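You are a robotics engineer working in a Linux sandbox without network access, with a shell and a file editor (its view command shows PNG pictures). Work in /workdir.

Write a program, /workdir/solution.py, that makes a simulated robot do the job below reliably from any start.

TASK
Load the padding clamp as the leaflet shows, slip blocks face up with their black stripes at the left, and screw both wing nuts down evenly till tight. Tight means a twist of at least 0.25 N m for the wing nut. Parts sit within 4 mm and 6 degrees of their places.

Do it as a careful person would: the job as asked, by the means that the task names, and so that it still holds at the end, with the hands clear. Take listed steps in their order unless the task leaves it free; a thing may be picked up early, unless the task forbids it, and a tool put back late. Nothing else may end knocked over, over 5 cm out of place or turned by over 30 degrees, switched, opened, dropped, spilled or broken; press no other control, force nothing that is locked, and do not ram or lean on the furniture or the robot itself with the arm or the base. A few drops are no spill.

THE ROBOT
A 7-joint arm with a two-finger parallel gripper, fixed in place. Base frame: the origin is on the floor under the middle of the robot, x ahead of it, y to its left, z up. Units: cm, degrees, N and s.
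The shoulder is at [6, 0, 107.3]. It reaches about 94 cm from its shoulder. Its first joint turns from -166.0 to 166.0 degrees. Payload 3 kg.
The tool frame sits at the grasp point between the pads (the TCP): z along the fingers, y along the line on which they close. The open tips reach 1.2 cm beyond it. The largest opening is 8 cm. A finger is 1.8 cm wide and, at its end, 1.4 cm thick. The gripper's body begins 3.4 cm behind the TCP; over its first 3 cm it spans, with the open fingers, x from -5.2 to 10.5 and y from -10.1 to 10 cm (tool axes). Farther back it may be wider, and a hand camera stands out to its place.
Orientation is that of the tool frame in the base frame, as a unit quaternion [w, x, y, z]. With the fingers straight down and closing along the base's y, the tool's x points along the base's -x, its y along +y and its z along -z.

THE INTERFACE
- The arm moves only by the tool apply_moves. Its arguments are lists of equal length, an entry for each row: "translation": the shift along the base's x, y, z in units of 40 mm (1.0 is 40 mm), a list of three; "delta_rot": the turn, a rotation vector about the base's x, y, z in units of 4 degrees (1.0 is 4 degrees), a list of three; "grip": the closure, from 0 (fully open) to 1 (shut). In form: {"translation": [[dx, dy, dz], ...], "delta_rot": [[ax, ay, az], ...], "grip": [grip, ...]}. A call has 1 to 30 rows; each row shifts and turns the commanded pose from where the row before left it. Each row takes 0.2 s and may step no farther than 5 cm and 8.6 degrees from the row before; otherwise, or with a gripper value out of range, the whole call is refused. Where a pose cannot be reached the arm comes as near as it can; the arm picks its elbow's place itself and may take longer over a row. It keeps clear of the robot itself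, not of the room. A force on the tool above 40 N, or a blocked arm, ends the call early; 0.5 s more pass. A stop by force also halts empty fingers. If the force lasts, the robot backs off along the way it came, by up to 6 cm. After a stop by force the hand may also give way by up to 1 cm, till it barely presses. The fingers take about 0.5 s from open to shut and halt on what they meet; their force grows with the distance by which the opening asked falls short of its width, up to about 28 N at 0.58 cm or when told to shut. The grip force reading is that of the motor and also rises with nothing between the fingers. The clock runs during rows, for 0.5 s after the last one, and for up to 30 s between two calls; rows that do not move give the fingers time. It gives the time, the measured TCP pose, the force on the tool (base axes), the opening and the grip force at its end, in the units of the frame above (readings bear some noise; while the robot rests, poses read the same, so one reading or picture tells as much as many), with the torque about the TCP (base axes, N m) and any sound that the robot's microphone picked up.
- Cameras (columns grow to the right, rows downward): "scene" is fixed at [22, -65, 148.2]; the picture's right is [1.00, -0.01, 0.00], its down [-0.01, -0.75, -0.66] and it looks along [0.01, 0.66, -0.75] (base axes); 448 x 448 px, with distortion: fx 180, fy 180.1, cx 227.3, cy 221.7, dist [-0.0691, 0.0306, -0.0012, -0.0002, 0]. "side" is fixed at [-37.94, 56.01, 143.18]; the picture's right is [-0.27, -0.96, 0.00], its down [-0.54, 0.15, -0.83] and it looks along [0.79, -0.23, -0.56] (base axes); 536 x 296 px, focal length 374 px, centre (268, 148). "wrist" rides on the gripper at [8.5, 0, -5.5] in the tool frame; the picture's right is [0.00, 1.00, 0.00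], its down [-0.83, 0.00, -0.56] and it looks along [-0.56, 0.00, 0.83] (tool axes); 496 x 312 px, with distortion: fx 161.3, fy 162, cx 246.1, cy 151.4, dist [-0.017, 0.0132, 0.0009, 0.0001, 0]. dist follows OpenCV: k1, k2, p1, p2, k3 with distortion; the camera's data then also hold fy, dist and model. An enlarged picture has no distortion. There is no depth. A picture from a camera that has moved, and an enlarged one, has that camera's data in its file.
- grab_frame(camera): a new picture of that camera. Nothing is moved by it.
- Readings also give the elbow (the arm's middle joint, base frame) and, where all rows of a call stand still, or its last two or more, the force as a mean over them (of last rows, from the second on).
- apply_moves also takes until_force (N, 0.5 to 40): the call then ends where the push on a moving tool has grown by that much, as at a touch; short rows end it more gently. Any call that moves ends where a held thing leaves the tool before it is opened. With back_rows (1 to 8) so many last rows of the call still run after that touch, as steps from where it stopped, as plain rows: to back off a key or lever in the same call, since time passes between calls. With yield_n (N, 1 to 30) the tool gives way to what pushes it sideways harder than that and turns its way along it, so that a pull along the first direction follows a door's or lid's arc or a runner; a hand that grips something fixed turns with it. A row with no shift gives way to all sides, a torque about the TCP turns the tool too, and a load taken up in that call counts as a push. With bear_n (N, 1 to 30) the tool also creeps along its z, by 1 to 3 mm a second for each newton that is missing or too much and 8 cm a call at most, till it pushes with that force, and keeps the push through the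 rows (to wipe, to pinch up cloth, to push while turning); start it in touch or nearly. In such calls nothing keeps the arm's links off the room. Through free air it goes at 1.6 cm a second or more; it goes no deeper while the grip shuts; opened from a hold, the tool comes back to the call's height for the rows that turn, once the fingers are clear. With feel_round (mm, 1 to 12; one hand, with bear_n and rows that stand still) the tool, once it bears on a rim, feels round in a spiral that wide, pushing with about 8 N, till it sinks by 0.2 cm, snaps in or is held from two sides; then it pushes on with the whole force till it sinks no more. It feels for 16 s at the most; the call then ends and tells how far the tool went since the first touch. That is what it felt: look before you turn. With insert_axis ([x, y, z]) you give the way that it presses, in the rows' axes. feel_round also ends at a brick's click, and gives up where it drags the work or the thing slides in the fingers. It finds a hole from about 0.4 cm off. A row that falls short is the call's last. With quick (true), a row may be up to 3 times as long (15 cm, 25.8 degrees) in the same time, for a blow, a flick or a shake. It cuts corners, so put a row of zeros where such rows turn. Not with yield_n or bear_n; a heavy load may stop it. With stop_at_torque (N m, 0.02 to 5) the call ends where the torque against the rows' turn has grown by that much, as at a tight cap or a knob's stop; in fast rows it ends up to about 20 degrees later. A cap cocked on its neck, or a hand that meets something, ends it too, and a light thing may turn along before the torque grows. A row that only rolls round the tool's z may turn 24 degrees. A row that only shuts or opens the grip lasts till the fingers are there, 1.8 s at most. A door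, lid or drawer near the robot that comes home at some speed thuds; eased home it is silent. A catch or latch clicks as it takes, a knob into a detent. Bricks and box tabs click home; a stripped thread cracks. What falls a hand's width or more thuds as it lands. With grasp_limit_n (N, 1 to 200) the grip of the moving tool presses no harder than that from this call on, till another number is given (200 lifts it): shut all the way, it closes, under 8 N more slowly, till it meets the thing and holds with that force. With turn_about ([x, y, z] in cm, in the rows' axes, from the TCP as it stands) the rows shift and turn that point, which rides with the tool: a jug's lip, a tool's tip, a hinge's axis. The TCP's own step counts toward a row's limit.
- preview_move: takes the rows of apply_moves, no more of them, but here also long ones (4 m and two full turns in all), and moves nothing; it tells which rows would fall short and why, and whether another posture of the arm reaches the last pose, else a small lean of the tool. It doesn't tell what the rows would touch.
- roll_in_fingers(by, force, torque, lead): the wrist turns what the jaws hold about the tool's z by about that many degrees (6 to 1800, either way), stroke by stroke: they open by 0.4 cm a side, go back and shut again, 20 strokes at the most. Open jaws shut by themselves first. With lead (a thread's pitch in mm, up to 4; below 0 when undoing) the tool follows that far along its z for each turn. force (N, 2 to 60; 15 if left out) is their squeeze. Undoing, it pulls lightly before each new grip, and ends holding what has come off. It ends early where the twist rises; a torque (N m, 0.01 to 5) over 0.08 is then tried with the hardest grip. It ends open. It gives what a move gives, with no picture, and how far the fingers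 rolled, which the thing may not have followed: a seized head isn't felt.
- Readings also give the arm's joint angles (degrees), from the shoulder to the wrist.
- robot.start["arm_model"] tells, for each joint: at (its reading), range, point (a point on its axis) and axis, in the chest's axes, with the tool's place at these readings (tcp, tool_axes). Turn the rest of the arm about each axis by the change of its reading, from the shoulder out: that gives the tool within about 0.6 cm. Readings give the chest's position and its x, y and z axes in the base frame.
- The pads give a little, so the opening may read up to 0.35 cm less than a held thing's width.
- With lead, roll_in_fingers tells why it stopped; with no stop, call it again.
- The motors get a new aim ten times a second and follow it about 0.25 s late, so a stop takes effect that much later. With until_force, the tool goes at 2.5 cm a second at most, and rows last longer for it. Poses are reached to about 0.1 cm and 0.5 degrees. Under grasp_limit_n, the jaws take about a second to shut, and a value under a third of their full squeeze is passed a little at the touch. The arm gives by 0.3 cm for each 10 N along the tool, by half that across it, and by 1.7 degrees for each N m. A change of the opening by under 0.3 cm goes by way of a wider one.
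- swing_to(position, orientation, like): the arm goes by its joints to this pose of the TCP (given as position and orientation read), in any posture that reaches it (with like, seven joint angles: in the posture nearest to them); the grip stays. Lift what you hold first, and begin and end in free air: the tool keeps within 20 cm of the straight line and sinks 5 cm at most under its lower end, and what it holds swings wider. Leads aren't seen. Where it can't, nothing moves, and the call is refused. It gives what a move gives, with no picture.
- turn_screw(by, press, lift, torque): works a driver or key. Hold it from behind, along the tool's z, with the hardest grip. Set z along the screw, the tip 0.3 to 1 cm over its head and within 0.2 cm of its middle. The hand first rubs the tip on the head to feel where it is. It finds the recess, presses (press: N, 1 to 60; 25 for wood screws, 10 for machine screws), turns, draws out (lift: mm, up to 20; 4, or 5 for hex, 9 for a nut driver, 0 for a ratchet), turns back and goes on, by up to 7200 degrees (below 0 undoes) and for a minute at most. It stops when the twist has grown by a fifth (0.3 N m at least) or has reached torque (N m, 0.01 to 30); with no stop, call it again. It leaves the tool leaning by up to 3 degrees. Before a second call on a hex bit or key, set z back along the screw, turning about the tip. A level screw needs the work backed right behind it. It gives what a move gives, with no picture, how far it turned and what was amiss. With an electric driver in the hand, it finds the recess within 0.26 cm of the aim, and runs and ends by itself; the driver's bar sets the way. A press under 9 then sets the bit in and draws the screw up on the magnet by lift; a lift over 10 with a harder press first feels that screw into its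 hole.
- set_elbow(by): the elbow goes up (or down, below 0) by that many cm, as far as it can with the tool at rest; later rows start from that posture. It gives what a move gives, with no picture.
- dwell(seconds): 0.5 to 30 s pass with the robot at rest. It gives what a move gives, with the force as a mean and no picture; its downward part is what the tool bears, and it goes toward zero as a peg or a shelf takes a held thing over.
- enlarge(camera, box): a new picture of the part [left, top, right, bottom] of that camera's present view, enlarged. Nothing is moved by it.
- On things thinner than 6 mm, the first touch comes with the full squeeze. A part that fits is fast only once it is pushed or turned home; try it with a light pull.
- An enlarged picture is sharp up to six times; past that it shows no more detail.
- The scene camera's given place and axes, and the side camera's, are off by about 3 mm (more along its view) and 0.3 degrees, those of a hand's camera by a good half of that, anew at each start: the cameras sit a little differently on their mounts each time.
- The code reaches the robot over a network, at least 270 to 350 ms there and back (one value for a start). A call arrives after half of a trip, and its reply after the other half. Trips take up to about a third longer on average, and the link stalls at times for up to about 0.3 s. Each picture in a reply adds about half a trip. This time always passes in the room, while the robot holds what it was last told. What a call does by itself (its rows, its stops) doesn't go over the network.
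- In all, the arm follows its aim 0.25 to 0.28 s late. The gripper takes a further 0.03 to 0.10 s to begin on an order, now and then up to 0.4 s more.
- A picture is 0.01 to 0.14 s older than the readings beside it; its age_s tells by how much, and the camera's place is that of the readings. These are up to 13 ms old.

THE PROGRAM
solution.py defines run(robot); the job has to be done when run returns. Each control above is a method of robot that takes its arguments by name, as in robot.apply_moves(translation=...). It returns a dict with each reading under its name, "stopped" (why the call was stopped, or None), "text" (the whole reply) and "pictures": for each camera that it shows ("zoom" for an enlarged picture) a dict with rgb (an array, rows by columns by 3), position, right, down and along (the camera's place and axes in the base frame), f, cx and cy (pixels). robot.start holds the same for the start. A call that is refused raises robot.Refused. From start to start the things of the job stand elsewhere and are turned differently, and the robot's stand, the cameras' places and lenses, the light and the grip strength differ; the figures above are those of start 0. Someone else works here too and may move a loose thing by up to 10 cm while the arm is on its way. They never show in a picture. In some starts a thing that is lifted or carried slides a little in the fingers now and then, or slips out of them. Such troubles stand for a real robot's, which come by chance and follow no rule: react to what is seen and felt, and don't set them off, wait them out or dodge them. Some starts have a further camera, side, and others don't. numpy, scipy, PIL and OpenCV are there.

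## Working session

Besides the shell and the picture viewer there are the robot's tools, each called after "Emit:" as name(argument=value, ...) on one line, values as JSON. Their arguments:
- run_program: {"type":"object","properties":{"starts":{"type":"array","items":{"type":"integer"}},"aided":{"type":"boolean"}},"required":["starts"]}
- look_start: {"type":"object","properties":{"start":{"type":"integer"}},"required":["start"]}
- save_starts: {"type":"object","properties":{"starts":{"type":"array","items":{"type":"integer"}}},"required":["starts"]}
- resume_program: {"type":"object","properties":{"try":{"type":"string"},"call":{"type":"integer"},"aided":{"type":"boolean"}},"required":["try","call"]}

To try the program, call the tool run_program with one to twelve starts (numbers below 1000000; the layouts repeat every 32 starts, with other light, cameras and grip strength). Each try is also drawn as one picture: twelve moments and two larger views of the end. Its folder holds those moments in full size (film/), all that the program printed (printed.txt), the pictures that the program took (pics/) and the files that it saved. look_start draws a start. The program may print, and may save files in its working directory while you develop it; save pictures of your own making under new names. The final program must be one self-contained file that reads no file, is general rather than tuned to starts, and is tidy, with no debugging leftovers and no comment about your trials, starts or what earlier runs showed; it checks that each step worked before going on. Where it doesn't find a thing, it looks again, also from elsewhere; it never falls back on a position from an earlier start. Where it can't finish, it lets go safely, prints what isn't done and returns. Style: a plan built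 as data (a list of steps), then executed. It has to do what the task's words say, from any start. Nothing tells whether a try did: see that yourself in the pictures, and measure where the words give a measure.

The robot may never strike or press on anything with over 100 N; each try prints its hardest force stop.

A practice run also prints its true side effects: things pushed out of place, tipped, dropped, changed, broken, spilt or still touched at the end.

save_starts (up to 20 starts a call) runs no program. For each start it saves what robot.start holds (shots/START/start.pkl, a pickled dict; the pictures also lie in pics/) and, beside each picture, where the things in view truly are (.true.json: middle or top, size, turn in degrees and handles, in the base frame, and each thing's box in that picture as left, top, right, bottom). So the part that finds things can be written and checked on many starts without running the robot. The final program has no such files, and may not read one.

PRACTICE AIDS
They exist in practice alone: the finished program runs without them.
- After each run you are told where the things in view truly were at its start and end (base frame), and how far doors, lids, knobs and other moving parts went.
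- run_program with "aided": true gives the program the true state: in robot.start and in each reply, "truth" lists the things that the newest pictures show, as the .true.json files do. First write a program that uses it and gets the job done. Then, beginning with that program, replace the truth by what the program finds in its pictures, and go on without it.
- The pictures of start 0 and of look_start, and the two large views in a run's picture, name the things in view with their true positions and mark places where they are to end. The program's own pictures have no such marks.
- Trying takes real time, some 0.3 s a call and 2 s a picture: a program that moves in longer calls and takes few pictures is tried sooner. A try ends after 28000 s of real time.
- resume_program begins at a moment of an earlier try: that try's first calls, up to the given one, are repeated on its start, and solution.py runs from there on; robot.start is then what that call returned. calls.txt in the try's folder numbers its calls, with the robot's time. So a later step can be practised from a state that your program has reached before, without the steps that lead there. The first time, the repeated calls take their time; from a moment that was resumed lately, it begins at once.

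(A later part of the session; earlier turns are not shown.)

```bash
cd /workdir && sed -n 520,985p solution.py
```

```text
# ---------------------------------------------------------------- planning

TABLE_HEIGHT = 76.0
SHOULDER = np.array([6.0, 0.0, 107.3])
JOINT_RANGES = np.array([(-155, 155), (-97, 97), (-155, 155), (32, 171), (-155, 155), (-30, 176), (-206, 116)])
HAND = np.concatenate([
    boxes((2.1, 10.1, (3.4, 11)), ((2, 5.2), 2, (4.4, 8.7)), ((-8.6, -2), 1.3, (7.2, 10.2)),
          (1.5, (4, 10), (11, 13.5)), (4.8, 4.8, (10.7, 28))),
    frame(-9.4, 0, 6.85, pitch=-34) @ boxes((1.35, 1.3, 1.35)),
    frame(yaw=225) @ boxes(((0, 9), 3, (11, 17)))])
FRONT_LIMIT = -12.5   # the middle of a carried part stays behind this, well over the table
BACK_OF_TABLE = boxes((90, (30.5, 80), (0, 26)), ((-56, -39.5), (19, 31), (0, 4.5)), ((21, 44), (21, 31), (0, 1.8)))
UNDER_LEAFLET = np.concatenate([LEAFLET_FACE @ boxes((21, (0, 30.2), (-13.5, 0))), LEAFLET.solids[1:]])
NOTHING = np.zeros((0, 4, 4))
JAW_PLAY = 0.8


@cache
def hand_boxes(opening):
    """Both finger tips, both finger roots, the gripper's body and all that rides on it."""
    fingers = [(width, (side * opening / 2, side * (opening / 2 + thickness)), height)
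               for width, thickness, height in ((0.9, 1.4, (-1.2, 1.2)), (1.05, 2.55, (1.1, 3.4)))
               for side in (-1, 1)]
    return np.concatenate([boxes(*fingers), HAND])


def posture(hands):
    """Joint angles, with the elbow up, for hand frames given in the base frame."""
    upper, lower = 32.66, 39.28
    up = hands[:, :3, 2]
    head = hands[:, :3, 3] + 20.7 * up - SHOULDER
    forearm = unit(head * [1, 1, 0])
    for _ in range(8):
        outward = unit(forearm - dot(forearm, up)[:, None] * up)
        wrist = head - 8.8 * outward
        azimuth, slope = np.arctan2(wrist[:, 1], wrist[:, 0]), np.arccos(unit(wrist)[:, 2])
        stretch = np.clip(norm(wrist, axis=1), 7, 71.9)
        above, below = (np.arccos((near ** 2 + stretch ** 2 - far ** 2) / (2 * near * stretch))
                        for near, far in ((upper, lower), (lower, upper)))
        lean, dip = slope - above - np.radians(14.63), slope + below + np.radians(12.13)
        forearm = np.c_[np.cos(azimuth) * np.sin(dip), np.sin(azimuth) * np.sin(dip), np.cos(dip)]
    hinge, pivot = np.c_[-np.sin(azimuth), np.cos(azimuth), 0 * azimuth], np.cross(up, outward)
    return np.degrees([azimuth, lean, 0 * lean, dip - lean,
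                       np.arctan2(dot(np.cross(hinge, pivot), forearm), dot(hinge, pivot)),
                       np.arccos(-dot(forearm, up)),
                       np.arctan2(dot(outward, hands[:, :3, 1]), dot(outward, hands[:, :3, 0]))]).T


def line(start, goal, shift, turn):
    """Poses after `start` up to `goal`, at most `shift` and `turn` apart."""
    change = goal - start
    count = int(max(norm(change[:3]) / shift, np.abs(change[3:]).sum() / turn)) + 1
    return np.linspace(start, goal, count + 1)[1:]


def clearance(frames, solids, obstacles, enough=2.0):
    """For each frame, the least gap between the boxes that ride on it and the obstacles."""
    riders = frames[:, None] @ solids
    sizes = np.abs(riders[:, :, None, :3, :3]).sum(-1) + np.abs(obstacles[:, :3, :3]).sum(-1)
    apart = np.abs(riders[:, :, None, :3, 3] - obstacles[:, :3, 3]) - sizes
    which, rider, obstacle = np.nonzero(apart.max(-1) < enough)
    least = np.full(len(frames), enough)
    np.minimum.at(least, which, gaps(riders[which, rider], obstacles[obstacle]))
    return least


@dataclass(eq=False)
class Grasp:
    hand: np.ndarray           # the hand's frame in the part's
    width: float
    opening: float
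    cost: float
    exact: bool = False        # fit for seating the part, and not only for moving it
    hold: np.ndarray = None    # the hand's frame for putting the part down, where that is another

    @property
    def solids(self):
        return hand_boxes(self.opening)


def pinch(hand, opening, gap=0.2):
    """The hand, moved along its fingers till their open tips are just above the table."""
    lowest = corners(hand @ hand_boxes(opening)[:2])[:, 2].min()
    return hand @ frame(z=(gap - lowest) / hand[2, 2])


def slab_grasps(width, offsets, ideal):
    """Grasps across a slab at offsets towards the camera. Shallow ones serve to lift it off a neighbour."""
    opening, pitches, grasps = width + JAW_PLAY, (-20, -10, 0, 6, 12, 16, 20, 24, 28, 32, 42), []
    for side, offset, pitch, shallow in product((-1, 1), offsets, pitches, (False, True)):
        hand = pinch(frame(-side * offset, 0, 1.3, 90 - side * 90, pitch), opening, 0.7 if shallow else 0.3)
        exact = -1.5 <= offset - ideal <= 3.5 and 0 <= pitch <= 32 and not shallow
        grasps.append(Grasp(hand, width, opening, abs(offset - ideal) / 5 + abs(pitch - 12) / 30 + 3 * shallow, exact))
    return grasps


def nut_grasps():
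    """Grasps on the hub, on both wing tips and on one wing.

    Those that lean, or in which one finger sweeps the nut to the other, serve to fetch it out of a corner.
    """
    ways = [(1.8, 0, aside, skew, abs(skew) / 20, 9)
            for aside, skew in product((0, -1.3, 1.3, -2.6, 2.6), range(-45, 46, 15))]
    ways += [(4.1, 0, aside, 90 + skew, 0.4 + abs(skew) / 10, 10)
             for aside, skew in product((0, -1.5, 1.5), (-15, -7, 0, 7, 15))]
    ways += [(0.6 + abs(skew) / 25, offset, 0, skew, 1.2 + (skew / 20) ** 2, 18)
             for offset, skew in product((-1.9, 1.9), (-35, -20, 0, 20, 35))]
    leans = list(product(range(-25, 51, 5), [0, *range(-25, -4, 4), *range(5, 26, 4)]))
    grasps = []
    for (width, offset, aside, yaw, cost, fair_roll), side, (pitch, roll) in product(ways, (0, 180), leans):
        cost += abs(aside) / 2.5 + abs(pitch) / 20 + (roll / (fair_roll - abs(aside))) ** 2
        if cost < 6.5:
            opening = width + JAW_PLAY + 2 * abs(aside)
            hold = pinch(frame(offset, 0, 1.3, side + yaw, pitch, roll), opening)
            sweep = frame(*moved(frame(yaw=side + yaw), [0, aside, 0]))
            grasps.append(Grasp(sweep @ hold, width, opening, cost, cost < 1 and pitch == roll == aside == 0, hold))
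    return grasps


def fallen_nut_grasps(swing):
    """Grasps on the wing tips, from which that swing of the hand tips the nut back, and others that only move it."""
    grasps = []
    for side, lean in ((1, swing - 30), (1, swing - 20), (-1, swing - 45), (-1, swing / 2 - 4)):
        low_corner = np.clip(side * lean / 28, -0.75, 0.75)
        hand = pinch(frame(0, 0.5, 0, side * 90, side * lean) @ frame(-low_corner, 0, 1), 5.0, 0.02)
        grasps.append(Grasp(hand, 4.0, 5.0, 0, True, frame(0, 0, 1.7, side * 90, side * (lean - swing))))
    profile = [(side * x, z - 1.03, 0) for side, (x, z) in product((-1, 1), [(0.9, 0), *WING])]
    for yaw in range(0, 360, 15):
        across, skew = moved(frame(yaw=-yaw), profile)[:, 1], abs(wrap(yaw, 0, 180))
        middle, opening = frame(yaw=yaw) @ frame(0, (across.min() + across.max()) / 2, 1.4), np.ptp(across) + 1
        grasps += [Grasp(pinch(middle @ frame(pitch=pitch, roll=roll), opening), 1.5, opening,
                         skew / 20 + abs(pitch) / 20 + (roll * opening / 25) ** 2)
                   for pitch, roll in product(range(-25, 51, 5), (-12, -6, 0, 6, 12))]
    return grasps


def presses_on(slab):
    """The ways in which the shut finger tips can rest on a slab's top."""
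    return [Grasp(frame(z=slab.top) @ pinch(frame(x, 0, 1.3, yaw, pitch), 0, 0), 0, 0, abs(x) / 3 + pitch / 30)
            for x, yaw, pitch in product((0, -2.5, 2.5, -5, 5), range(0, 360, 15), range(0, 41, 10))]


@cache
def grasps_on(shape):
    if shape in FALLEN_NUTS:
        return fallen_nut_grasps(44 if shape is NUT_ON_WINGS else 65)
    if shape is NUT:
        return nut_grasps()
    if shape is BAR:
        return slab_grasps(2.8, np.r_[-10.8, -10:11, 10.8], 3)
    return slab_grasps(5.4, np.r_[-6:-2, -1.5:3.6:0.25, 4:7], 0)


@dataclass(eq=False)
class Part:
    name: str
    shape: Shape
    seat: np.ndarray               # where it belongs
    mouth: float                   # the height at which it enters the clamp
    rolls: tuple = (0,)            # how it may lean at its seat, to keep the hand off the leaflet
    place: np.ndarray = None       # where it is known to lie
    fallen: Shape = None           # its shape there, if it has tipped over
    last_seen: np.ndarray = None   # where it may still lie, covered by another part
    seated: bool = False

    def lose(self):
        if self.place is not None:
            self.place, self.last_seen = None, self.place

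    @property
    def solids(self):
        return self.place @ (self.fallen or self.shape).solids

    @property
    def footing(self):
        """The frame that grasps refer to: for a slab that leans sideways, a level one at its lower edge."""
        roll, (_, half_width, half_height, _) = pose_of(self.place)[5], self.shape.solids[0].diagonal()
        middle = self.place @ frame(z=half_height, roll=-roll)
        return middle @ frame(z=-min(half_height + half_width * abs(np.radians(roll)), middle[2, 3]))


def job_parts():
    layers = {**{f'{name} slip block': shape for name, shape in BLOCKS.items()}, 'pressing board': BOARD}
    parts = [Part(name, shape, frame(z=LAYER * level), GUIDE_TOP, (0, 3, 6, 9))
             for level, (name, shape) in enumerate(layers.items(), 1)]
    parts.append(Part('clamp bar', BAR, frame(z=6 * LAYER), STUD_TOP))
    parts += [Part(f'{side} wing nut', NUT, frame(x, 0, STUD_TOP), STUD_TOP)
              for side, x in (('left', -STUD_X), ('right', STUD_X))]
    return {part.name: part for part in parts}


class Bench:
    """What is known of the table, and how the hand can move over it."""

    def __init__(self):
        self.origin = frame(z=TABLE_HEIGHT)
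        self.table = np.eye(4)     # where the clamp stood at first
        self.leaflet = np.eye(4)
        self.parts = job_parts()

    @property
    def fixtures(self):
        return np.concatenate([CLAMP.solids, self.leaflet @ UNDER_LEAFLET])

    @property
    def loose(self):
        """The parts that are known to lie about."""
        return [part for part in self.parts.values() if part.place is not None and not part.seated]

    @property
    def lost(self):
        return [part for part in self.parts.values() if part.place is None and part.last_seen is not None]

    @property
    def clamp(self):
        """The clamp's shape with what has been put into it."""
        load = [part.solids for part in self.parts.values() if part.seated]
        return replace(CLAMP, solids=np.concatenate([CLAMP.solids, *load]))

    def follow(self, clamp):
        """Move the bench's frame to where the clamp is seen."""
        self.origin, self.table, self.leaflet = self.origin @ clamp, inv(clamp) @ self.table, inv(clamp) @ self.leaflet
        for part in self.loose:
            part.place = inv(clamp) @ part.place
        for part in self.lost:
            part.last_seen = inv(clamp) @ part.last_seen

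    def solids(self, but=()):
        lying = [part for part in self.parts.values() if part.place is not None and part not in but]
        return np.concatenate([self.fixtures, *(part.solids for part in lying)])

    def obstacles(self, but=()):
        unseen = [part.last_seen @ part.shape.solids for part in self.lost]
        return np.concatenate([self.solids(but), *unseen, self.table @ BACK_OF_TABLE])

    def easy_yaw(self, points):
        """The hand's yaw at which the last joint is in the middle of its range."""
        ray = points - moved(inv(self.origin), SHOULDER)
        return wrap(np.degrees(np.arctan2(ray[..., 1], ray[..., 0])), -pose_of(self.origin)[3]) + 45

    def unwound(self, at):
        """The pose, turned back if the last joint is near an end of its range."""
        easy = self.easy_yaw(at[:3])
        return pose(*at[:3], np.clip(at[3], easy - 135, easy + 135), *at[4:])

    def hand_pose(self, hands):
        return pose_of(hands, self.easy_yaw(hands[..., :3, 3]))

    def in_reach(self, poses, spare=0.0):
        joints = posture(self.origin @ matrix(poses))
        joints[:, 6] = wrap(joints[:, 6], self.easy_yaw(poses[:, :3]) - poses[:, 3] - 45)
        return np.all((joints > JOINT_RANGES[:, 0] + spare) & (joints < JOINT_RANGES[:, 1] - spare), axis=1)

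    def leeway(self, poses, load):
        """How much further to the front a part may be carried, given its frame in the hand's."""
        return np.inf if load is None else np.min((inv(self.table) @ matrix(poses) @ load)[..., 1, 3]) - FRONT_LIMIT

    def route(self, start, goal, solids, load=None):
        """Poses that lead up, across and down, no higher than is needed, and keep a load over the table."""
        obstacles, middle = self.obstacles(), pose(0, -8, 0, self.easy_yaw(np.zeros(3)))
        if clearance(matrix([goal]), solids, obstacles)[0] < 0.1:
            raise Trouble('the hand has no room where it should go')
        out, home = (end + pose(2 * np.sign(end[0]), -np.clip(self.leeway(end, load), 0, 12)) for end in (start, goal))
        least_leeway = min(self.leeway([start, goal], load), 0) - 0.5
        detours = [], [out], [home], [middle], [out, middle], [middle, home], [self.unwound(start)]
        for lift, detour in product(np.arange(0.6, 40, 2), detours):
            height = min(start[2], goal[2] - 0.6) + lift
            stops = [pose(*stop[:2], max(stop[2], height), *stop[3:]) for stop in (start, *detour, goal)]
            across = np.concatenate([stops[:1], *(line(*leg, 1.5, 6) for leg in zip(stops, stops[1:]))])
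            if self.leeway(across, load) < least_leeway or not self.in_reach(across[min(3, len(across) - 1):]).all():
                continue
            room = clearance(matrix(across), solids, obstacles)
            widening = 0.1 * np.arange(len(room)) - 0.15
            if np.all(room > np.clip(np.minimum(room[0] + widening, room[-1] + widening[::-1]), 0.15, 1.5)):
                return [*stops, goal]
        raise Trouble('the hand finds no way')

    def awkwardness(self, grasps, placed, obstacles, least_room=0.3):
        """The cost of each grasp on a part that lies at `placed`; infinite where it cannot be had."""
        hands = placed @ np.array([grasp.hand for grasp in grasps])
        room = clearance(hands, np.array([grasp.solids for grasp in grasps]), obstacles, 1.2)
        poses = self.hand_pose(hands)
        possible = (room > least_room) & self.in_reach(poses, 7) & self.in_reach(poses + pose(z=7), 7)
        return np.where(possible, 5 * (1.2 - room) ** 2, np.inf)

    def pick_costs(self, part, grasps, placed):
        obstacles = self.obstacles([part])
        costs = self.awkwardness(grasps, placed, obstacles) + [grasp.cost for grasp in grasps]
        if swings := [index for index, grasp in enumerate(grasps) if grasp.exact and part.fallen]:
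            ends = [replace(grasps[index], hand=grasps[index].hold) for index in swings]
            costs[swings] += self.awkwardness(ends, placed, obstacles)
        return costs

    def landings(self, part, grasps, yaws=None):
        """For each grasp, the part's frame when it is let go in the clamp, and the cost of that."""
        obstacles = np.array([box for box in self.fixtures if corners([box])[:, 2].max() > part.seat[2, 3] + 0.1])
        ways = list(product(part.rolls, yaws or np.arange(0, 360, part.shape.period)))
        frames = part.seat @ np.array([frame(z=3.5 * np.radians(roll), roll=roll) @ frame(yaw=yaw)
                                       for roll, yaw in ways])
        costs = np.array([self.awkwardness(grasps, placed, obstacles, 0.1) + roll / 5
                          for placed, (roll, _) in zip(frames, ways)])
        return frames[costs.argmin(0)], costs.min(0)

    def seating_costs(self, part):
        """The grasps with which the part can be put in its place, or stood up, and what each costs there."""
        grasps = [grasp for grasp in grasps_on(part.fallen or part.shape) if grasp.exact]
        costs = np.zeros(len(grasps)) if part.fallen else self.landings(part, grasps)[1]
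        if np.isinf(costs.min()):
            raise Trouble(f'the hand has no room to put the {part.name} in')
        good = np.flatnonzero(costs < costs.min() + 2)
        return [grasps[index] for index in good], costs[good] - costs.min()

    def free_spots(self, part, grasp, near):
        """Places to put the part down and take it anew: first those near by, with room, off the table's edge."""
        grasps, costs = self.seating_costs(part)
        spots = matrix([pose(side * x, y, 0, pose_of(near)[3] + yaw) for side, x, y, yaw
                        in product((-1, 1), range(22, 41, 3), range(-11, 9, 3), range(0, 360, 30))])
        rim = spots[:, :3, :3] @ corners(part.shape.solids).T + spots[:, :3, 3:]
        spots, front = self.table @ spots, rim[:, 1].min(1)
        room = clearance(spots, part.shape.solids, self.obstacles([part]), 4.0)
        free = (front > -14) & (np.abs(rim[:, 0]).max(1) < 45) & (room > 1.5)
        ranks = norm((spots - near) * [5, 5, 5, 1], axis=(1, 2)) - 3 * (np.minimum(front, -4) + np.minimum(room, 4))
        for spot in spots[free][ranks[free].argsort()]:
            if (self.pick_costs(part, [grasp], spot)[0] < grasp.cost + 0.1
                    and min(self.pick_costs(part, grasps, spot) + costs) < 1.5):
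                yield spot

    def within_grasp(self, part, placed):
        return np.isfinite(self.pick_costs(part, grasps_on(part.shape), placed).min())

    def choose_drag(self, part):
        """A press on the slab's top, and the place within grasp to which it can draw the slab."""
        presses, lies_flat = presses_on(part.shape), part.place[2, 3] < 0.3
        for length, bearing in product((6, 10), (0, -30, 30, -60, 60, -90, 90)):
            way = matrix(np.outer(np.linspace(0, length, 5), pose(*-frame(yaw=bearing)[:2, 1]))) @ part.place
            room = clearance(way, part.shape.solids, self.obstacles([part]))
            if (lies_flat and room.min() > min(room[0], 0.6) - 0.1 and self.leeway([pose()], way[-1]) > 0
                    and all(self.within_grasp(part, placed) for placed in way[-2:])):
                costs = sum(self.pick_costs(part, presses, placed) for placed in way)
                if np.isfinite(costs.min()):
                    return presses[costs.argmin()], way[-1]
        raise Trouble(f'the hand cannot get at the {part.name}')

    def choose_grasp(self, part):
        """The best grasp for the part where it lies, and whether it does more than move it to a better spot."""
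        any_grasps = grasps_on(part.fallen or part.shape)
        roundabout = self.pick_costs(part, any_grasps, part.footing) + 2.5
        if np.isinf(roundabout.min()):
            raise Trouble(f'the hand cannot get at the {part.name}')
        grasps, costs = self.seating_costs(part)
        direct = self.pick_costs(part, grasps, part.footing) + costs
        if direct.min() < roundabout.min():
            return grasps[direct.argmin()], True
        return any_grasps[roundabout.argmin()], False


# ---------------------------------------------------------------- moving

TOOL_AXES = np.diag([-1.0, 1.0, -1.0])
FREE_STEP, LADEN_STEP = 4.0, 2.5


class Arm:
    """The robot's controls, in the bench's frame."""

    def __init__(self, robot, bench):
        self.robot, self.bench, self.reading = robot, bench, robot.start
        self.opening = self.width
        self.lens, self.gain = robot.start['pictures']['wrist'], 1.0
        camera = np.eye(4)
        camera[:3] = np.transpose([self.lens[key] for key in ('right', 'down', 'along', 'position')])
        self.mount = inv(bench.origin @ self.hand) @ camera

    @property
    def hand(self):
        hand = frame(*self.reading['position'])
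        hand[:3, :3] = Rotation.from_quat(np.roll(self.reading['orientation'], -1)).as_matrix() @ TOOL_AXES
        return inv(self.bench.origin) @ hand

    @property
    def pose(self):
        hand = self.hand
        return pose_of(hand, self.bench.easy_yaw(hand[:3, 3]) - 45 - self.reading['joint angles'][6])

    @property
    def width(self):
        return self.reading['gripper_width']

    def play(self, poses, turning=True, **options):
        """Run through the poses, a row each. Tells whether a stop that was asked for has come."""
        hands = self.bench.origin @ matrix([self.pose, *poses])
        shifts = np.diff(hands[:, :3, 3], axis=0) / 4
        turns = hands[1:, :3, :3] @ np.swapaxes(hands[:-1, :3, :3], 1, 2)
        turns = Rotation.from_matrix(turns).as_rotvec(degrees=True) / 4 * turning
        closure = float(np.clip(1 - self.opening / 8, 0, 1))
        for rows in np.array_split(range(len(poses)), (len(poses) + 29) // 30):
            self.reading = self.robot.apply_moves(translation=shifts[rows].tolist(), delta_rot=turns[rows].tolist(),
                                                  grip=[closure] * len(rows), **options)
            stop = self.reading['stopped']
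            if stop and ('asked' in stop or (self.opening > 0 and 'left the tool' in stop)):
                return True
            if stop:
                raise Trouble(stop)
        return False

    def move(self, *goals, shift=FREE_STEP, turn=8.0, **options):
        """Go in straight lines, with a short rest at each goal so that no corner is cut."""
        poses = [self.pose]
        for goal in goals:
            if goal is goals[-1] or norm(goal - poses[-1]) > 0.1:
                poses += [*line(poses[-1], goal, shift, turn), goal, goal]
        turning = np.ptp(poses, axis=0)[3:].max() > 0.25
        stopped = self.play(poses[1:-1], turning, **options)
        if not options and norm((self.pose - goals[-1]) / [1, 1, 1, 4, 4, 4]) > 1:
            raise Trouble('the arm fell short')
        return stopped

    def settle(self, goal):
        """Come down to a pose in small steps, each of which corrects what the last one missed."""
        for height in (0.3, 0.15, 0):
            self.move(goal + pose(z=height))

    def spin(self, yaw, pace, **options):
        """Turn the upright hand on the spot."""
        return self.move(self.pose + pose(yaw=yaw - self.pose[3]), turn=pace, **options)

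    def lower(self, height, force):
        """Go straight down to a height, or to a touch."""
        goal = self.pose
        goal[2] = height
        return self.move(goal, shift=0.4, until_force=force)

    def jaws(self, opening):
        self.opening = opening
        self.play([self.pose] * 2, turning=False)

    def ease_elbow(self):
        """Bring a strayed elbow back up. Needs free air round the hand."""
        if abs(self.reading['joint angles'][2]) > 12:
            joints = posture((self.bench.origin @ self.hand)[None])[0]
            joints[6] = wrap(joints[6], -45)
            with suppress(self.robot.Refused):
                self.reading = self.robot.swing_to(position=self.reading['position'],
                                                   orientation=self.reading['orientation'], like=joints.tolist())

    def look(self, points, blinds):
        """An enlarged picture of the points."""
        camera, lens = self.hand @ self.mount, self.lens
        pixels = View(lens['rgb'], lens['f'], np.array([lens['cx'], lens['cy']]), camera, blinds).pixels(points)
        box = np.clip([pixels.min(0), pixels.max(0)], 0, lens['rgb'].shape[1::-1])
        if min(box[1] - box[0]) < 8:
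            raise Trouble('a thing is out of sight')
        zoom = self.robot.enlarge(camera='wrist', box=box.ravel().tolist())['pictures']['zoom']
        gripper = self.hand @ grown(hand_boxes(self.width)[:5], 0.15)
        return View(np.float32(self.gain * zoom['rgb']), zoom['f'], np.array([zoom['cx'], zoom['cy']]) - 0.5, camera,
                    np.concatenate([gripper, blinds]), self.gain * 255)


def viewpoint(target, distance, yaw=90.0, pitch=0.0, bearing=20.0):
    """The hand's pose from which the camera sees the target `bearing` off the fingers' direction."""
    sight = frame(-8.5, 0, 5.5, pitch=-bearing) @ frame(z=-distance)
    return pose(*(target - moved(frame(yaw=yaw, pitch=pitch), sight[:3, 3])), yaw, pitch)


# ---------------------------------------------------------------- the job
```

```bash
cd /workdir && sed -n 985,1463p solution.py
```

```text
HOME = (0, 2, 0)
STATIONS = [(-31, 2, 0), (31, 2, 0), HOME, (-38, 14, 0), (-16, -4, 0), (16, -4, 0), (38, 14, 0)]
THREAD_PITCH = 0.125
FREE_RUN = 360 * ((STUD_TOP - BAR_TOP) / THREAD_PITCH - 1.5)   # the turn in which a nut is clear of the bar
FORK, FORK_OPEN = 1.9, 5.6    # the opening that drives the wings, and the one that passes them
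FORK_HEIGHT = 12.5
FORK_LAG = 40.0               # by how much the wings trail the hand that drives them
SNUG = 0.14                   # the twist, in N m, of a nut that bears on the bar
TIGHT, MOST_TWIST = 0.45, 1.15   # the twist asked for on top of a nut's drag, and the most in all


@dataclass
class Screw:
    """A wing nut on its stud."""
    nut: Part
    wings: float          # their yaw
    turned: float         # since the nut met the stud
    drag: float = 0.0     # the twist under which it last ran
    tight: bool = False


class Job:
    def __init__(self, robot):
        self.bench = Bench()
        self.arm = Arm(robot, self.bench)
        self.parts = self.bench.parts
        self.colour_cast = None
        self.held = self.grasp = None
        self.screws = {}

    def route(self, goal, margin=0.0):
        solids = hand_boxes(max(self.arm.width, self.arm.opening))
        load = inv(self.grasp.hand) if self.held else None
        if self.held:
            solids = np.concatenate([solids, load @ grown(self.held.shape.solids, margin)])
        return self.bench.route(self.arm.pose, goal, solids, load)

    def go(self, goal):
        self.arm.move(*self.route(goal), shift=LADEN_STEP if self.held else FREE_STEP)

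    def mind_elbow(self, limit):
        if abs(self.arm.reading['joint angles'][2]) > limit:
            self.withdraw()
            self.arm.ease_elbow()

    def look_at(self, shape, placed):
        there = [part for part in self.parts.values()
                 if part.place is not None and norm((part.place - placed)[:3, 3]) < 1]
        return self.arm.look(corners(placed @ grown(shape.solids, 1.5)), self.bench.solids(there))

    def look_over(self, station):
        """A picture of the table round the station, without the parts that are known to lie there."""
        bench = self.bench
        poses = np.array([viewpoint(station, 46, 90, pitch) for pitch in (0, -8, 8, -16, -24)])
        self.go(poses[bench.in_reach(poses, 3).argmax()])
        self.arm.ease_elbow()
        blinds = np.concatenate([bench.solids(), *(grown(part.solids, 0.5) for part in bench.loose)])
        return self.arm.look(corners(frame(*station) @ boxes((24, 23, 0))), blinds)

    # finding things

    def find_clamp(self):
        arm, bench = self.arm, self.bench
        for azimuth in (35, 0, 70, 50, 15, -35, 100, -70):
            bench.origin = frame(z=TABLE_HEIGHT)
            station = pose(*moved(frame(SHOULDER[0], yaw=azimuth), [42, 0, 42]), azimuth)
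            arm.move(pose(*arm.pose[:2], 42, *arm.pose[3:]), station)
            ground = matrix(station) @ frame(12, 0, -42)
            with suppress(Trouble):
                view = arm.look(corners(ground @ boxes((30, 44, 0))), NOTHING)
                return self.face_clamp(self.spot_clamp(view, ground[:3, 3], 50))
        raise Trouble('the clamp and its leaflet are not in sight')

    def spot_clamp(self, view, middle, radius):
        guesses = [spot @ twin for spot in search(view, CLAMP, middle, radius, 1.5) for twin in matrix(CLAMP.twins)]
        placed, agrees = best_fit(view, CLAMP, guesses, ON_TABLE, 1.5)
        if agrees < 0.6:
            raise Trouble('the clamp is not in sight')
        return placed @ frame(yaw=180 * (inv(self.bench.origin @ placed)[1, 3] > 0))

    def face_clamp(self, placed):
        """Take the clamp's frame for the bench's, make sure of it from the front, and gauge the light."""
        arm, bench = self.arm, self.bench
        bench.origin = bench.origin @ placed
        station = bench.hand_pose(matrix(viewpoint(HOME, 46)))
        if not bench.in_reach(station[None])[0]:
            raise Trouble('the clamp is out of reach')
        arm.move(station)
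        view = arm.look(corners(boxes((26, (-16, 26), 0))), NOTHING)
        clamp, clamp_agrees = best_fit(view, CLAMP, matrix(CLAMP.twins), ON_TABLE, 0.9)
        view.blinds = np.concatenate([view.blinds, clamp @ CLAMP.solids])
        guesses = [clamp @ frame(x) for x in np.arange(-9, 10, 1.5)]
        card, card_agrees = best_fit(view, LEAFLET, guesses, pose(2, 1, 0, 3), 1.2)
        steel = hue(view, clamp @ CLAMP.solids[0])
        if min(clamp_agrees, card_agrees) < 0.6 or steel is None:
            raise Trouble('that is not the clamp with its leaflet')
        self.colour_cast = steel - tones(STEEL_COLOUR)[1:]
        arm.gain *= max(1.0, 200 / np.percentile(view.rgb, 85))
        bench.origin, bench.leaflet = bench.origin @ clamp, inv(clamp) @ card

    def measure_clamp(self, guess=frame()):
        arm, bench, views = self.arm, self.bench, []
        for sight in ((26, 90, -15), (25, 0, 20), (24, 90, 15, 15), (25, 180, 20), (24, 250, 10, 15)):
            self.go(viewpoint(moved(guess, (0, 0, 3)), *sight))
            views.append(arm.look(corners(guess @ grown(CLAMP.solids, 1)), NOTHING))
        placed, mount, agrees = calibrate(views, bench.clamp, guess)
        if agrees < 0.6:
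            raise Trouble('the views of the clamp do not agree')
        bench.follow(placed)
        arm.mount = arm.mount @ mount

    def check_clamp(self):
        """See, past the part in the hand, that the clamp still stands where it was measured."""
        arm, bench = self.arm, self.bench
        blinds = [arm.hand @ inv(self.grasp.hand) @ self.held.shape.solids, *(part.solids for part in bench.loose)]
        view = arm.look(corners(grown(CLAMP.solids, 1)), np.concatenate(blinds))
        placed, agrees = best_fit(view, bench.clamp, [np.eye(4)], pose(0.3, 0.3, 0, 1), 0.6)
        if agrees < 0.55 or offset(CLAMP, placed, np.eye(4)) > 0.6:
            raise Trouble('the clamp has moved')

    def follow_clamp(self):
        """Look for the clamp where it was, then further round, and measure it anew if it has moved."""
        self.withdraw()
        view = self.arm.look(corners(boxes((26, 18, 0))), self.bench.leaflet @ UNDER_LEAFLET)
        for ticks, least in (((0, -0.4, 0.4), 0.62), (range(-10, 11), 0.68)):
            guesses = [frame(x, y) for x, y in product(ticks, repeat=2)]
            placed, agrees = best_fit(view, self.bench.clamp, guesses, ON_TABLE, 0.5)
            if agrees > least:
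                if offset(CLAMP, placed, np.eye(4)) > 0.45:
                    self.measure_clamp(placed)
                return
        raise Trouble('the clamp is not in sight')

    def fit_slab(self, view, shape, guess, fitter, reach, in_doubt=True):
        """The frame of the slab near the guess, if one of its shape and colour is there."""
        placed, agrees = fitter(view, shape, guess, reach)
        expected = tones(shape.colour)[1:] + self.colour_cast
        return placed if agrees >= 0.55 and has_hue(view, placed @ shape.solids[0], expected, in_doubt) else None

    def confirm(self, part, guess, fitter=fit_loose):
        """Look closely where a part should be, and note how it lies. Tells whether it is there."""
        view = self.look_at(part.shape, guess)
        if part.shape is NUT:
            part.place, part.fallen = fit_nut(view, guess)
        else:
            part.place = self.fit_slab(view, part.shape, guess, fitter, 0.6, in_doubt=part.place is not None)
        if part.place is not None and dot(part.place[:3, 0], guess[:3, 0]) < 0:
            part.place = part.place @ frame(yaw=(part.fallen or part.shape).period)
        return part.place is not None

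    def candidates(self, view, shape, station):
        if shape is NUT:
            return specks(view, station, 26)
        fits = (self.fit_slab(view, shape, spot, fit_loose, 0.9) for spot in search(view, shape, station, 33, 2.5))
        return (placed for placed in fits if placed is not None)

    def recognise(self, view, part, station):
        for guess in self.candidates(view, part.shape, station):
            with suppress(Trouble):
                if self.confirm(part, guess):
                    view.blinds = np.concatenate([view.blinds, grown(part.solids, 0.5)])
                    return True
        return False

    def find_parts(self, needed=None):
        """Look for all that is not yet in the clamp."""
        missing = [part for part in self.parts.values() if not part.seated]
        for part in missing:
            part.lose()
        for station in STATIONS:
            with suppress(Trouble):
                view = self.look_over(station)
                missing = [part for part in missing if not self.recognise(view, part, station)]
            if not missing:
                return
        if needed is None or needed in missing:
            raise Trouble(f'the {(needed or missing[0]).name} is not in sight')

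    def check_seat(self, part):
        """See whether the part lies where it belongs."""
        error = offset(part.shape, part.place, part.seat) if self.confirm(part, part.seat, fit_seated) else np.inf
        part.seated = error < 0.6
        if error > 3:
            part.place = None

    def search_clamp(self, part):
        """Look for a lost slab in the clamp, and on it."""
        self.go(viewpoint(part.seat[:3, 3], 24, 90, 15, 15))
        self.check_seat(part)
        if part.place is None:
            self.confirm(part, frame(z=GUIDE_TOP), fit_askew)

    # handling parts

    def hover(self, part):
        """Go over the part, see exactly how it lies, and settle on a grasp."""
        bench = self.bench
        for _ in range(3):
            if part.shape is not NUT and not bench.within_grasp(part, part.footing):
                self.drag(part)
            (grasp, direct), fallen = bench.choose_grasp(part), part.fallen
            above = bench.hand_pose(part.footing @ grasp.hand) + [pose(z=height) for height in (7, 9, 11, 13)]
            self.go(above[np.argmax(clearance(matrix(above), hand_boxes(8), bench.obstacles()) > 0.3)])
            if not self.confirm(part, part.place):
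                raise Trouble(f'the {part.name} is no longer where it was')
            if part.fallen is fallen and np.isfinite(bench.pick_costs(part, [grasp], part.footing)[0]):
                return grasp, direct and abs(pose_of(part.place)[5]) < 5
        raise Trouble(f'the hand cannot get at the {part.name}')

    def pick(self, part):
        """Take the part from where it lies. Tells whether the grasp serves for seating it."""
        arm, (grasp, direct) = self.arm, self.hover(part)
        goal = self.bench.hand_pose(part.footing @ grasp.hand)
        arm.jaws(grasp.opening)
        arm.move(goal + pose(z=4))
        if not arm.move(goal + pose(z=0.5), shift=0.5, until_force=4):
            arm.move(goal, shift=0.25, until_force=4)
        if arm.pose[2] > goal[2] + 0.3:
            raise Trouble(f'the fingers met something above the {part.name}')
        hold = inv(part.footing) @ arm.hand if grasp.hold is None else grasp.hold
        arm.jaws(0)
        if arm.width < 0.15 or (abs(arm.width - grasp.width) > 0.4 and (direct or part.shape is not NUT)):
            raise Trouble(f'the fingers missed the {part.name}')
        self.held, self.grasp = part, replace(grasp, hand=hold, opening=max(grasp.width, arm.width) + JAW_PLAY)
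        part.place = part.last_seen = None
        return direct

    def let_go(self):
        arm = self.arm
        if self.held:
            self.held.place = arm.hand @ inv(self.grasp.hand)
        arm.jaws(self.grasp.opening if self.held else arm.width + JAW_PLAY)
        self.held = None
        if arm.pose[2] < 20:
            arm.move(arm.pose + pose(z=max(6, 14 - arm.pose[2]) if norm(arm.pose[:2]) < 19 else 6))
        arm.jaws(8)

    def put_down(self, margin=0.0):
        """Carry the held part to a free spot, with a margin round it if its hold is in doubt."""
        part, bench, height = self.held, self.bench, 0.6 + margin
        choices = []
        for spot in islice(bench.free_spots(part, self.grasp, self.arm.hand @ inv(self.grasp.hand)), 15):
            with suppress(Trouble):
                choices.append((spot, self.route(bench.hand_pose(spot @ self.grasp.hand) + pose(z=height), margin)))
        if not choices:
            raise Trouble(f'there is no room to put the {part.name} down')
        spot, route = min(choices, key=lambda choice: round(np.max(choice[1], axis=0)[2]))
        self.arm.move(*route, shift=LADEN_STEP)
        self.arm.lower(route[-1][2] - height + 0.05, 3)
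        self.let_go()
        part.place = spot

    def tip_back(self):
        """Swing the hand on the spot, just clear of the table, so that the fallen nut in it tips towards its foot."""
        arm, nut, start = self.arm, self.held, self.arm.pose
        height, pitch = pose_of(self.grasp.hand)[[2, 4]]
        nut.fallen = None
        arm.move(start + pose(z=0.8), pose(*start[:2], start[2] + 0.9, start[3], pitch))
        arm.lower(height, 3)
        self.let_go()
        nut.place = frame(*start[:2], yaw=start[3] + 90)

    def drag(self, part):
        """Draw a slab out into the open, under a light press of the shut fingers."""
        arm, (press, goal) = self.arm, self.bench.choose_drag(part)
        start, end = (self.bench.hand_pose(placed @ press.hand) for placed in (part.place, goal))
        self.go(start + pose(z=3))
        arm.jaws(0)
        if not arm.lower(start[2] - 0.6, 3) or arm.pose[2] > start[2] + 0.6:
            raise Trouble(f'the fingers missed the {part.name}')
        arm.move(arm.pose + pose(*(end - start)[:2]), shift=0.5, bear_n=5, insert_axis=[0, 0, -1])
        self.let_go()
        self.find_parts(part)

    def fetch(self, part):
        """Take the part so that it can be seated, by way of a free spot where need be."""
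        self.mind_elbow(20)
        for _ in range(6):
            if not self.pick(part):
                self.put_down()
            elif part.fallen:
                self.tip_back()
            else:
                return
        raise Trouble(f'no good hold on the {part.name}')

    def gauge_hold(self):
        """See how the part sits in the fingers: much as it was taken, or slid."""
        part, hand, hold = self.held, self.arm.hand, inv(self.grasp.hand)
        view = self.look_at(part.shape, hand @ hold)
        slides = np.array([pose(x, pitch=pitch) for x, pitch in product((0, -0.8, 0.8), (0, -10, 10))])
        near, far = (best_fit(view, part.shape, hand @ matrix(share * slides) @ hold, IN_JAWS, share / 2)
                     for share in (0.3, 1))
        placed, agrees = far if far[1] > near[1] + 0.04 else near
        if agrees < 0.5:
            raise Trouble(f'the {part.name} does not sit in the fingers as it should')
        self.grasp.hand = inv(placed) @ hand

    def insert(self):
        """Let the held slab down into the clamp. It is gauged askew, lest the clamp's edges pass for its own."""
        arm, bench, part = self.arm, self.bench, self.held
        clear = pose(z=STUD_TOP + 3 - part.mouth)
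        for force, skew in ((6, 20), (6, 32), (10, 14), (10, 26)):
            nearest = wrap(0, pose_of(arm.hand @ inv(self.grasp.hand))[3], part.shape.period)
            (landing,), _ = bench.landings(part, [self.grasp], [nearest, nearest + part.shape.period])
            mouth = frame(z=part.mouth, yaw=pose_of(landing)[3])
            above = bench.hand_pose(mouth @ self.grasp.hand) + clear
            self.go(above + pose(yaw=np.copysign(skew, bench.easy_yaw(above[:3]) - above[3])))
            self.gauge_hold()
            self.check_clamp()
            (landing,), (cost,) = bench.landings(part, [self.grasp], [pose_of(mouth)[3]])
            if np.isinf(cost):
                raise Trouble(f'the {part.name} has slid too far in the fingers')
            entry, end = (bench.hand_pose(placed @ self.grasp.hand) for placed in (mouth, landing))
            arm.move(entry + clear, turn=4)
            arm.settle(entry + pose(z=0.5))
            arm.move(entry - pose(z=0.8), end - pose(z=0.1), shift=0.4, turn=1, until_force=force)
            if arm.pose[2] < end[2] + 0.3:
                return
            arm.move(entry + pose(z=0.5), entry + clear, shift=1)
        raise Trouble(f'the {part.name} does not go in')

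    def lay_in(self, name):
        part = self.parts[name]
        if part.place is None:
            self.search_clamp(part)
        if part.seated:
            return
        if part.place is None:
            self.find_parts(part)
        self.fetch(part)
        self.insert()
        self.let_go()
        self.check_seat(part)
        if not part.seated:
            raise Trouble(f'the {name} does not lie in its place')

    # the wing nuts

    def start_nut(self, name):
        arm, nut = self.arm, self.parts[name]
        if nut.place is None:
            self.find_parts(nut)
        for other in self.bench.loose:
            if other.shape is NUT and other.place[1, 3] < nut.place[1, 3]:
                nut.place, nut.fallen, other.place, other.fallen = other.place, other.fallen, nut.place, nut.fallen
        self.fetch(nut)
        hold = pose_of(self.grasp.hand)
        start = pose(*nut.seat[:3, 3], self.bench.easy_yaw(nut.seat[:3, 3]) + 135) + pose(z=hold[2])
        self.go(start + pose(z=2))
        self.check_clamp()
        arm.settle(start + pose(z=1))
        if not arm.lower(start[2] - 0.6, 4):
            raise Trouble(f'the {name} did not meet its stud')
        arm.move(arm.pose - pose(yaw=270), turn=10, bear_n=4, stop_at_torque=0.25)
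        end = arm.pose
        if not arm.move(end + pose(z=0.8), shift=0.1, until_force=4):
            raise Trouble(f'the {name} did not take the thread')
        self.screws[name] = Screw(nut, end[3] - hold[3], start[3] - end[3])
        nut.seated, nut.place, self.held = True, nut.seat, None
        arm.jaws(FORK_OPEN)

    def fork(self, screw):
        """Set the fingers on either side of the hub, where a turn of the hand drives the wings."""
        arm, stud = self.arm, screw.nut.seat[:3, 3]
        arm.opening = FORK_OPEN
        if norm(arm.pose[:3] - [*stud[:2], FORK_HEIGHT]) > 1:
            self.mind_elbow(60)
            above = self.bench.unwound(pose(*stud[:2], FORK_HEIGHT + 4, arm.pose[3]))
            self.go(above)
            if arm.move(above - pose(z=3.7), shift=0.5, until_force=5):
                raise Trouble(f'the fingers met something beside the {screw.nut.name}')
        for skew in (15, 105):
            start = pose(*stud[:2], FORK_HEIGHT, wrap(screw.wings - skew, self.bench.easy_yaw(stud) + 50, 180))
            arm.spin(start[3], 20)
            arm.move(start + pose(z=0.15 * (abs(arm.pose[2] - FORK_HEIGHT) < 0.1)))
            arm.jaws(FORK)
            if arm.width < FORK + 0.5:
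                return start
            arm.jaws(FORK_OPEN)
        raise Trouble(f'the fingers do not close round the {screw.nut.name}')

    def stroke(self, screw):
        """Turn a nut on: by half a turn while it is clear of the bar, then by a slow quarter turn."""
        arm, start = self.arm, self.fork(screw)
        angle, pace = (205, 12) if screw.turned < FREE_RUN else (115, 2)
        goal = max(start[3] - angle, self.bench.easy_yaw(start[:3]) - 145)
        stopped = True
        while stopped and not screw.tight and arm.pose[3] > goal + 5:
            stopped = arm.spin(goal, pace, stop_at_torque=0.2)
            screw.tight = stopped and self.pull_up(screw)
            if not screw.tight:
                screw.drag = arm.reading['ft_torque'][2]
                goal, pace = max(goal, arm.pose[3] - 60), 2
        screw.wings = arm.pose[3] + FORK_LAG
        screw.turned += start[3] + 15 - screw.wings
        arm.jaws(FORK_OPEN)
        if screw.tight and screw.turned < FREE_RUN:
            screw.tight = False
            raise Trouble(f'the {screw.nut.name} jams before it is down')

    def pull_up(self, screw):
        """Go on by small steps. Tells whether the twist soars, as it does on a tight nut."""
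        for _ in range(6):
            self.arm.spin(self.arm.pose[3] - 2, 2.5)
            if self.arm.reading['ft_torque'][2] > min(screw.drag + TIGHT, MOST_TWIST):
                return True
        return False

    def screw_down(self):
        """Always turn the nut that is behind, till both are tight."""
        while loose := [screw for screw in self.screws.values() if not screw.tight]:
            screw = min(loose, key=lambda screw: (max(screw.drag, SNUG),
                                                  screw.turned - 30 * np.sign(screw.nut.seat[0, 3] * self.arm.pose[0])))
            if screw.turned > 2 * FREE_RUN:
                raise Trouble(f'the {screw.nut.name} does not get tight')
            self.stroke(screw)

    def retighten(self):
        for screw in self.screws.values():
            screw.tight = False
        self.screw_down()

    # after trouble, and at the end

    def recover(self):
        """Free the hand, forget where loose parts lay, and make sure of the clamp."""
        self.arm.jaws(self.arm.opening)
        if self.held and self.arm.width > 0.15:
            with suppress(Trouble):
                self.put_down(margin=2)
        self.let_go()
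        for part in self.bench.loose:
            part.lose()
        self.follow_clamp()

    def withdraw(self):
        self.go(viewpoint(HOME, 46))


PLAN = [
    ('find the clamp and its leaflet', Job.find_clamp),
    ('measure the clamp', Job.measure_clamp),
    ('find the parts', Job.find_parts),
    ('lay in the yellow slip block', Job.lay_in, 'yellow slip block'),
    ('lay in the pink slip block', Job.lay_in, 'pink slip block'),
    ('lay in the white slip block', Job.lay_in, 'white slip block'),
    ('lay in the green slip block', Job.lay_in, 'green slip block'),
    ('lay on the pressing board', Job.lay_in, 'pressing board'),
    ('put the clamp bar over the studs', Job.lay_in, 'clamp bar'),
    ('start the right wing nut', Job.start_nut, 'right wing nut'),
    ('start the left wing nut', Job.start_nut, 'left wing nut'),
    ('screw both wing nuts down evenly till tight', Job.screw_down),
    ('try both wing nuts once more', Job.retighten),
    ('take the hand away', Job.withdraw),
]
ATTEMPTS = 8


def attempt(job, action, *arguments):
    for _ in range(ATTEMPTS):
        try:
            action(job, *arguments)
            return True
        except (Trouble, job.arm.robot.Refused) as trouble:
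            print(f'Trouble: {trouble}')
            with suppress(Trouble, job.arm.robot.Refused):
                job.recover()
    return False


def run(robot):
    job = Job(robot)
    for index, (_, *step) in enumerate(PLAN):
        if not attempt(job, *step):
            print('Not done: ' + '; '.join(title for title, *_ in PLAN[index:]))
            return
    print('The clamp is loaded and both wing nuts are tight.')
```

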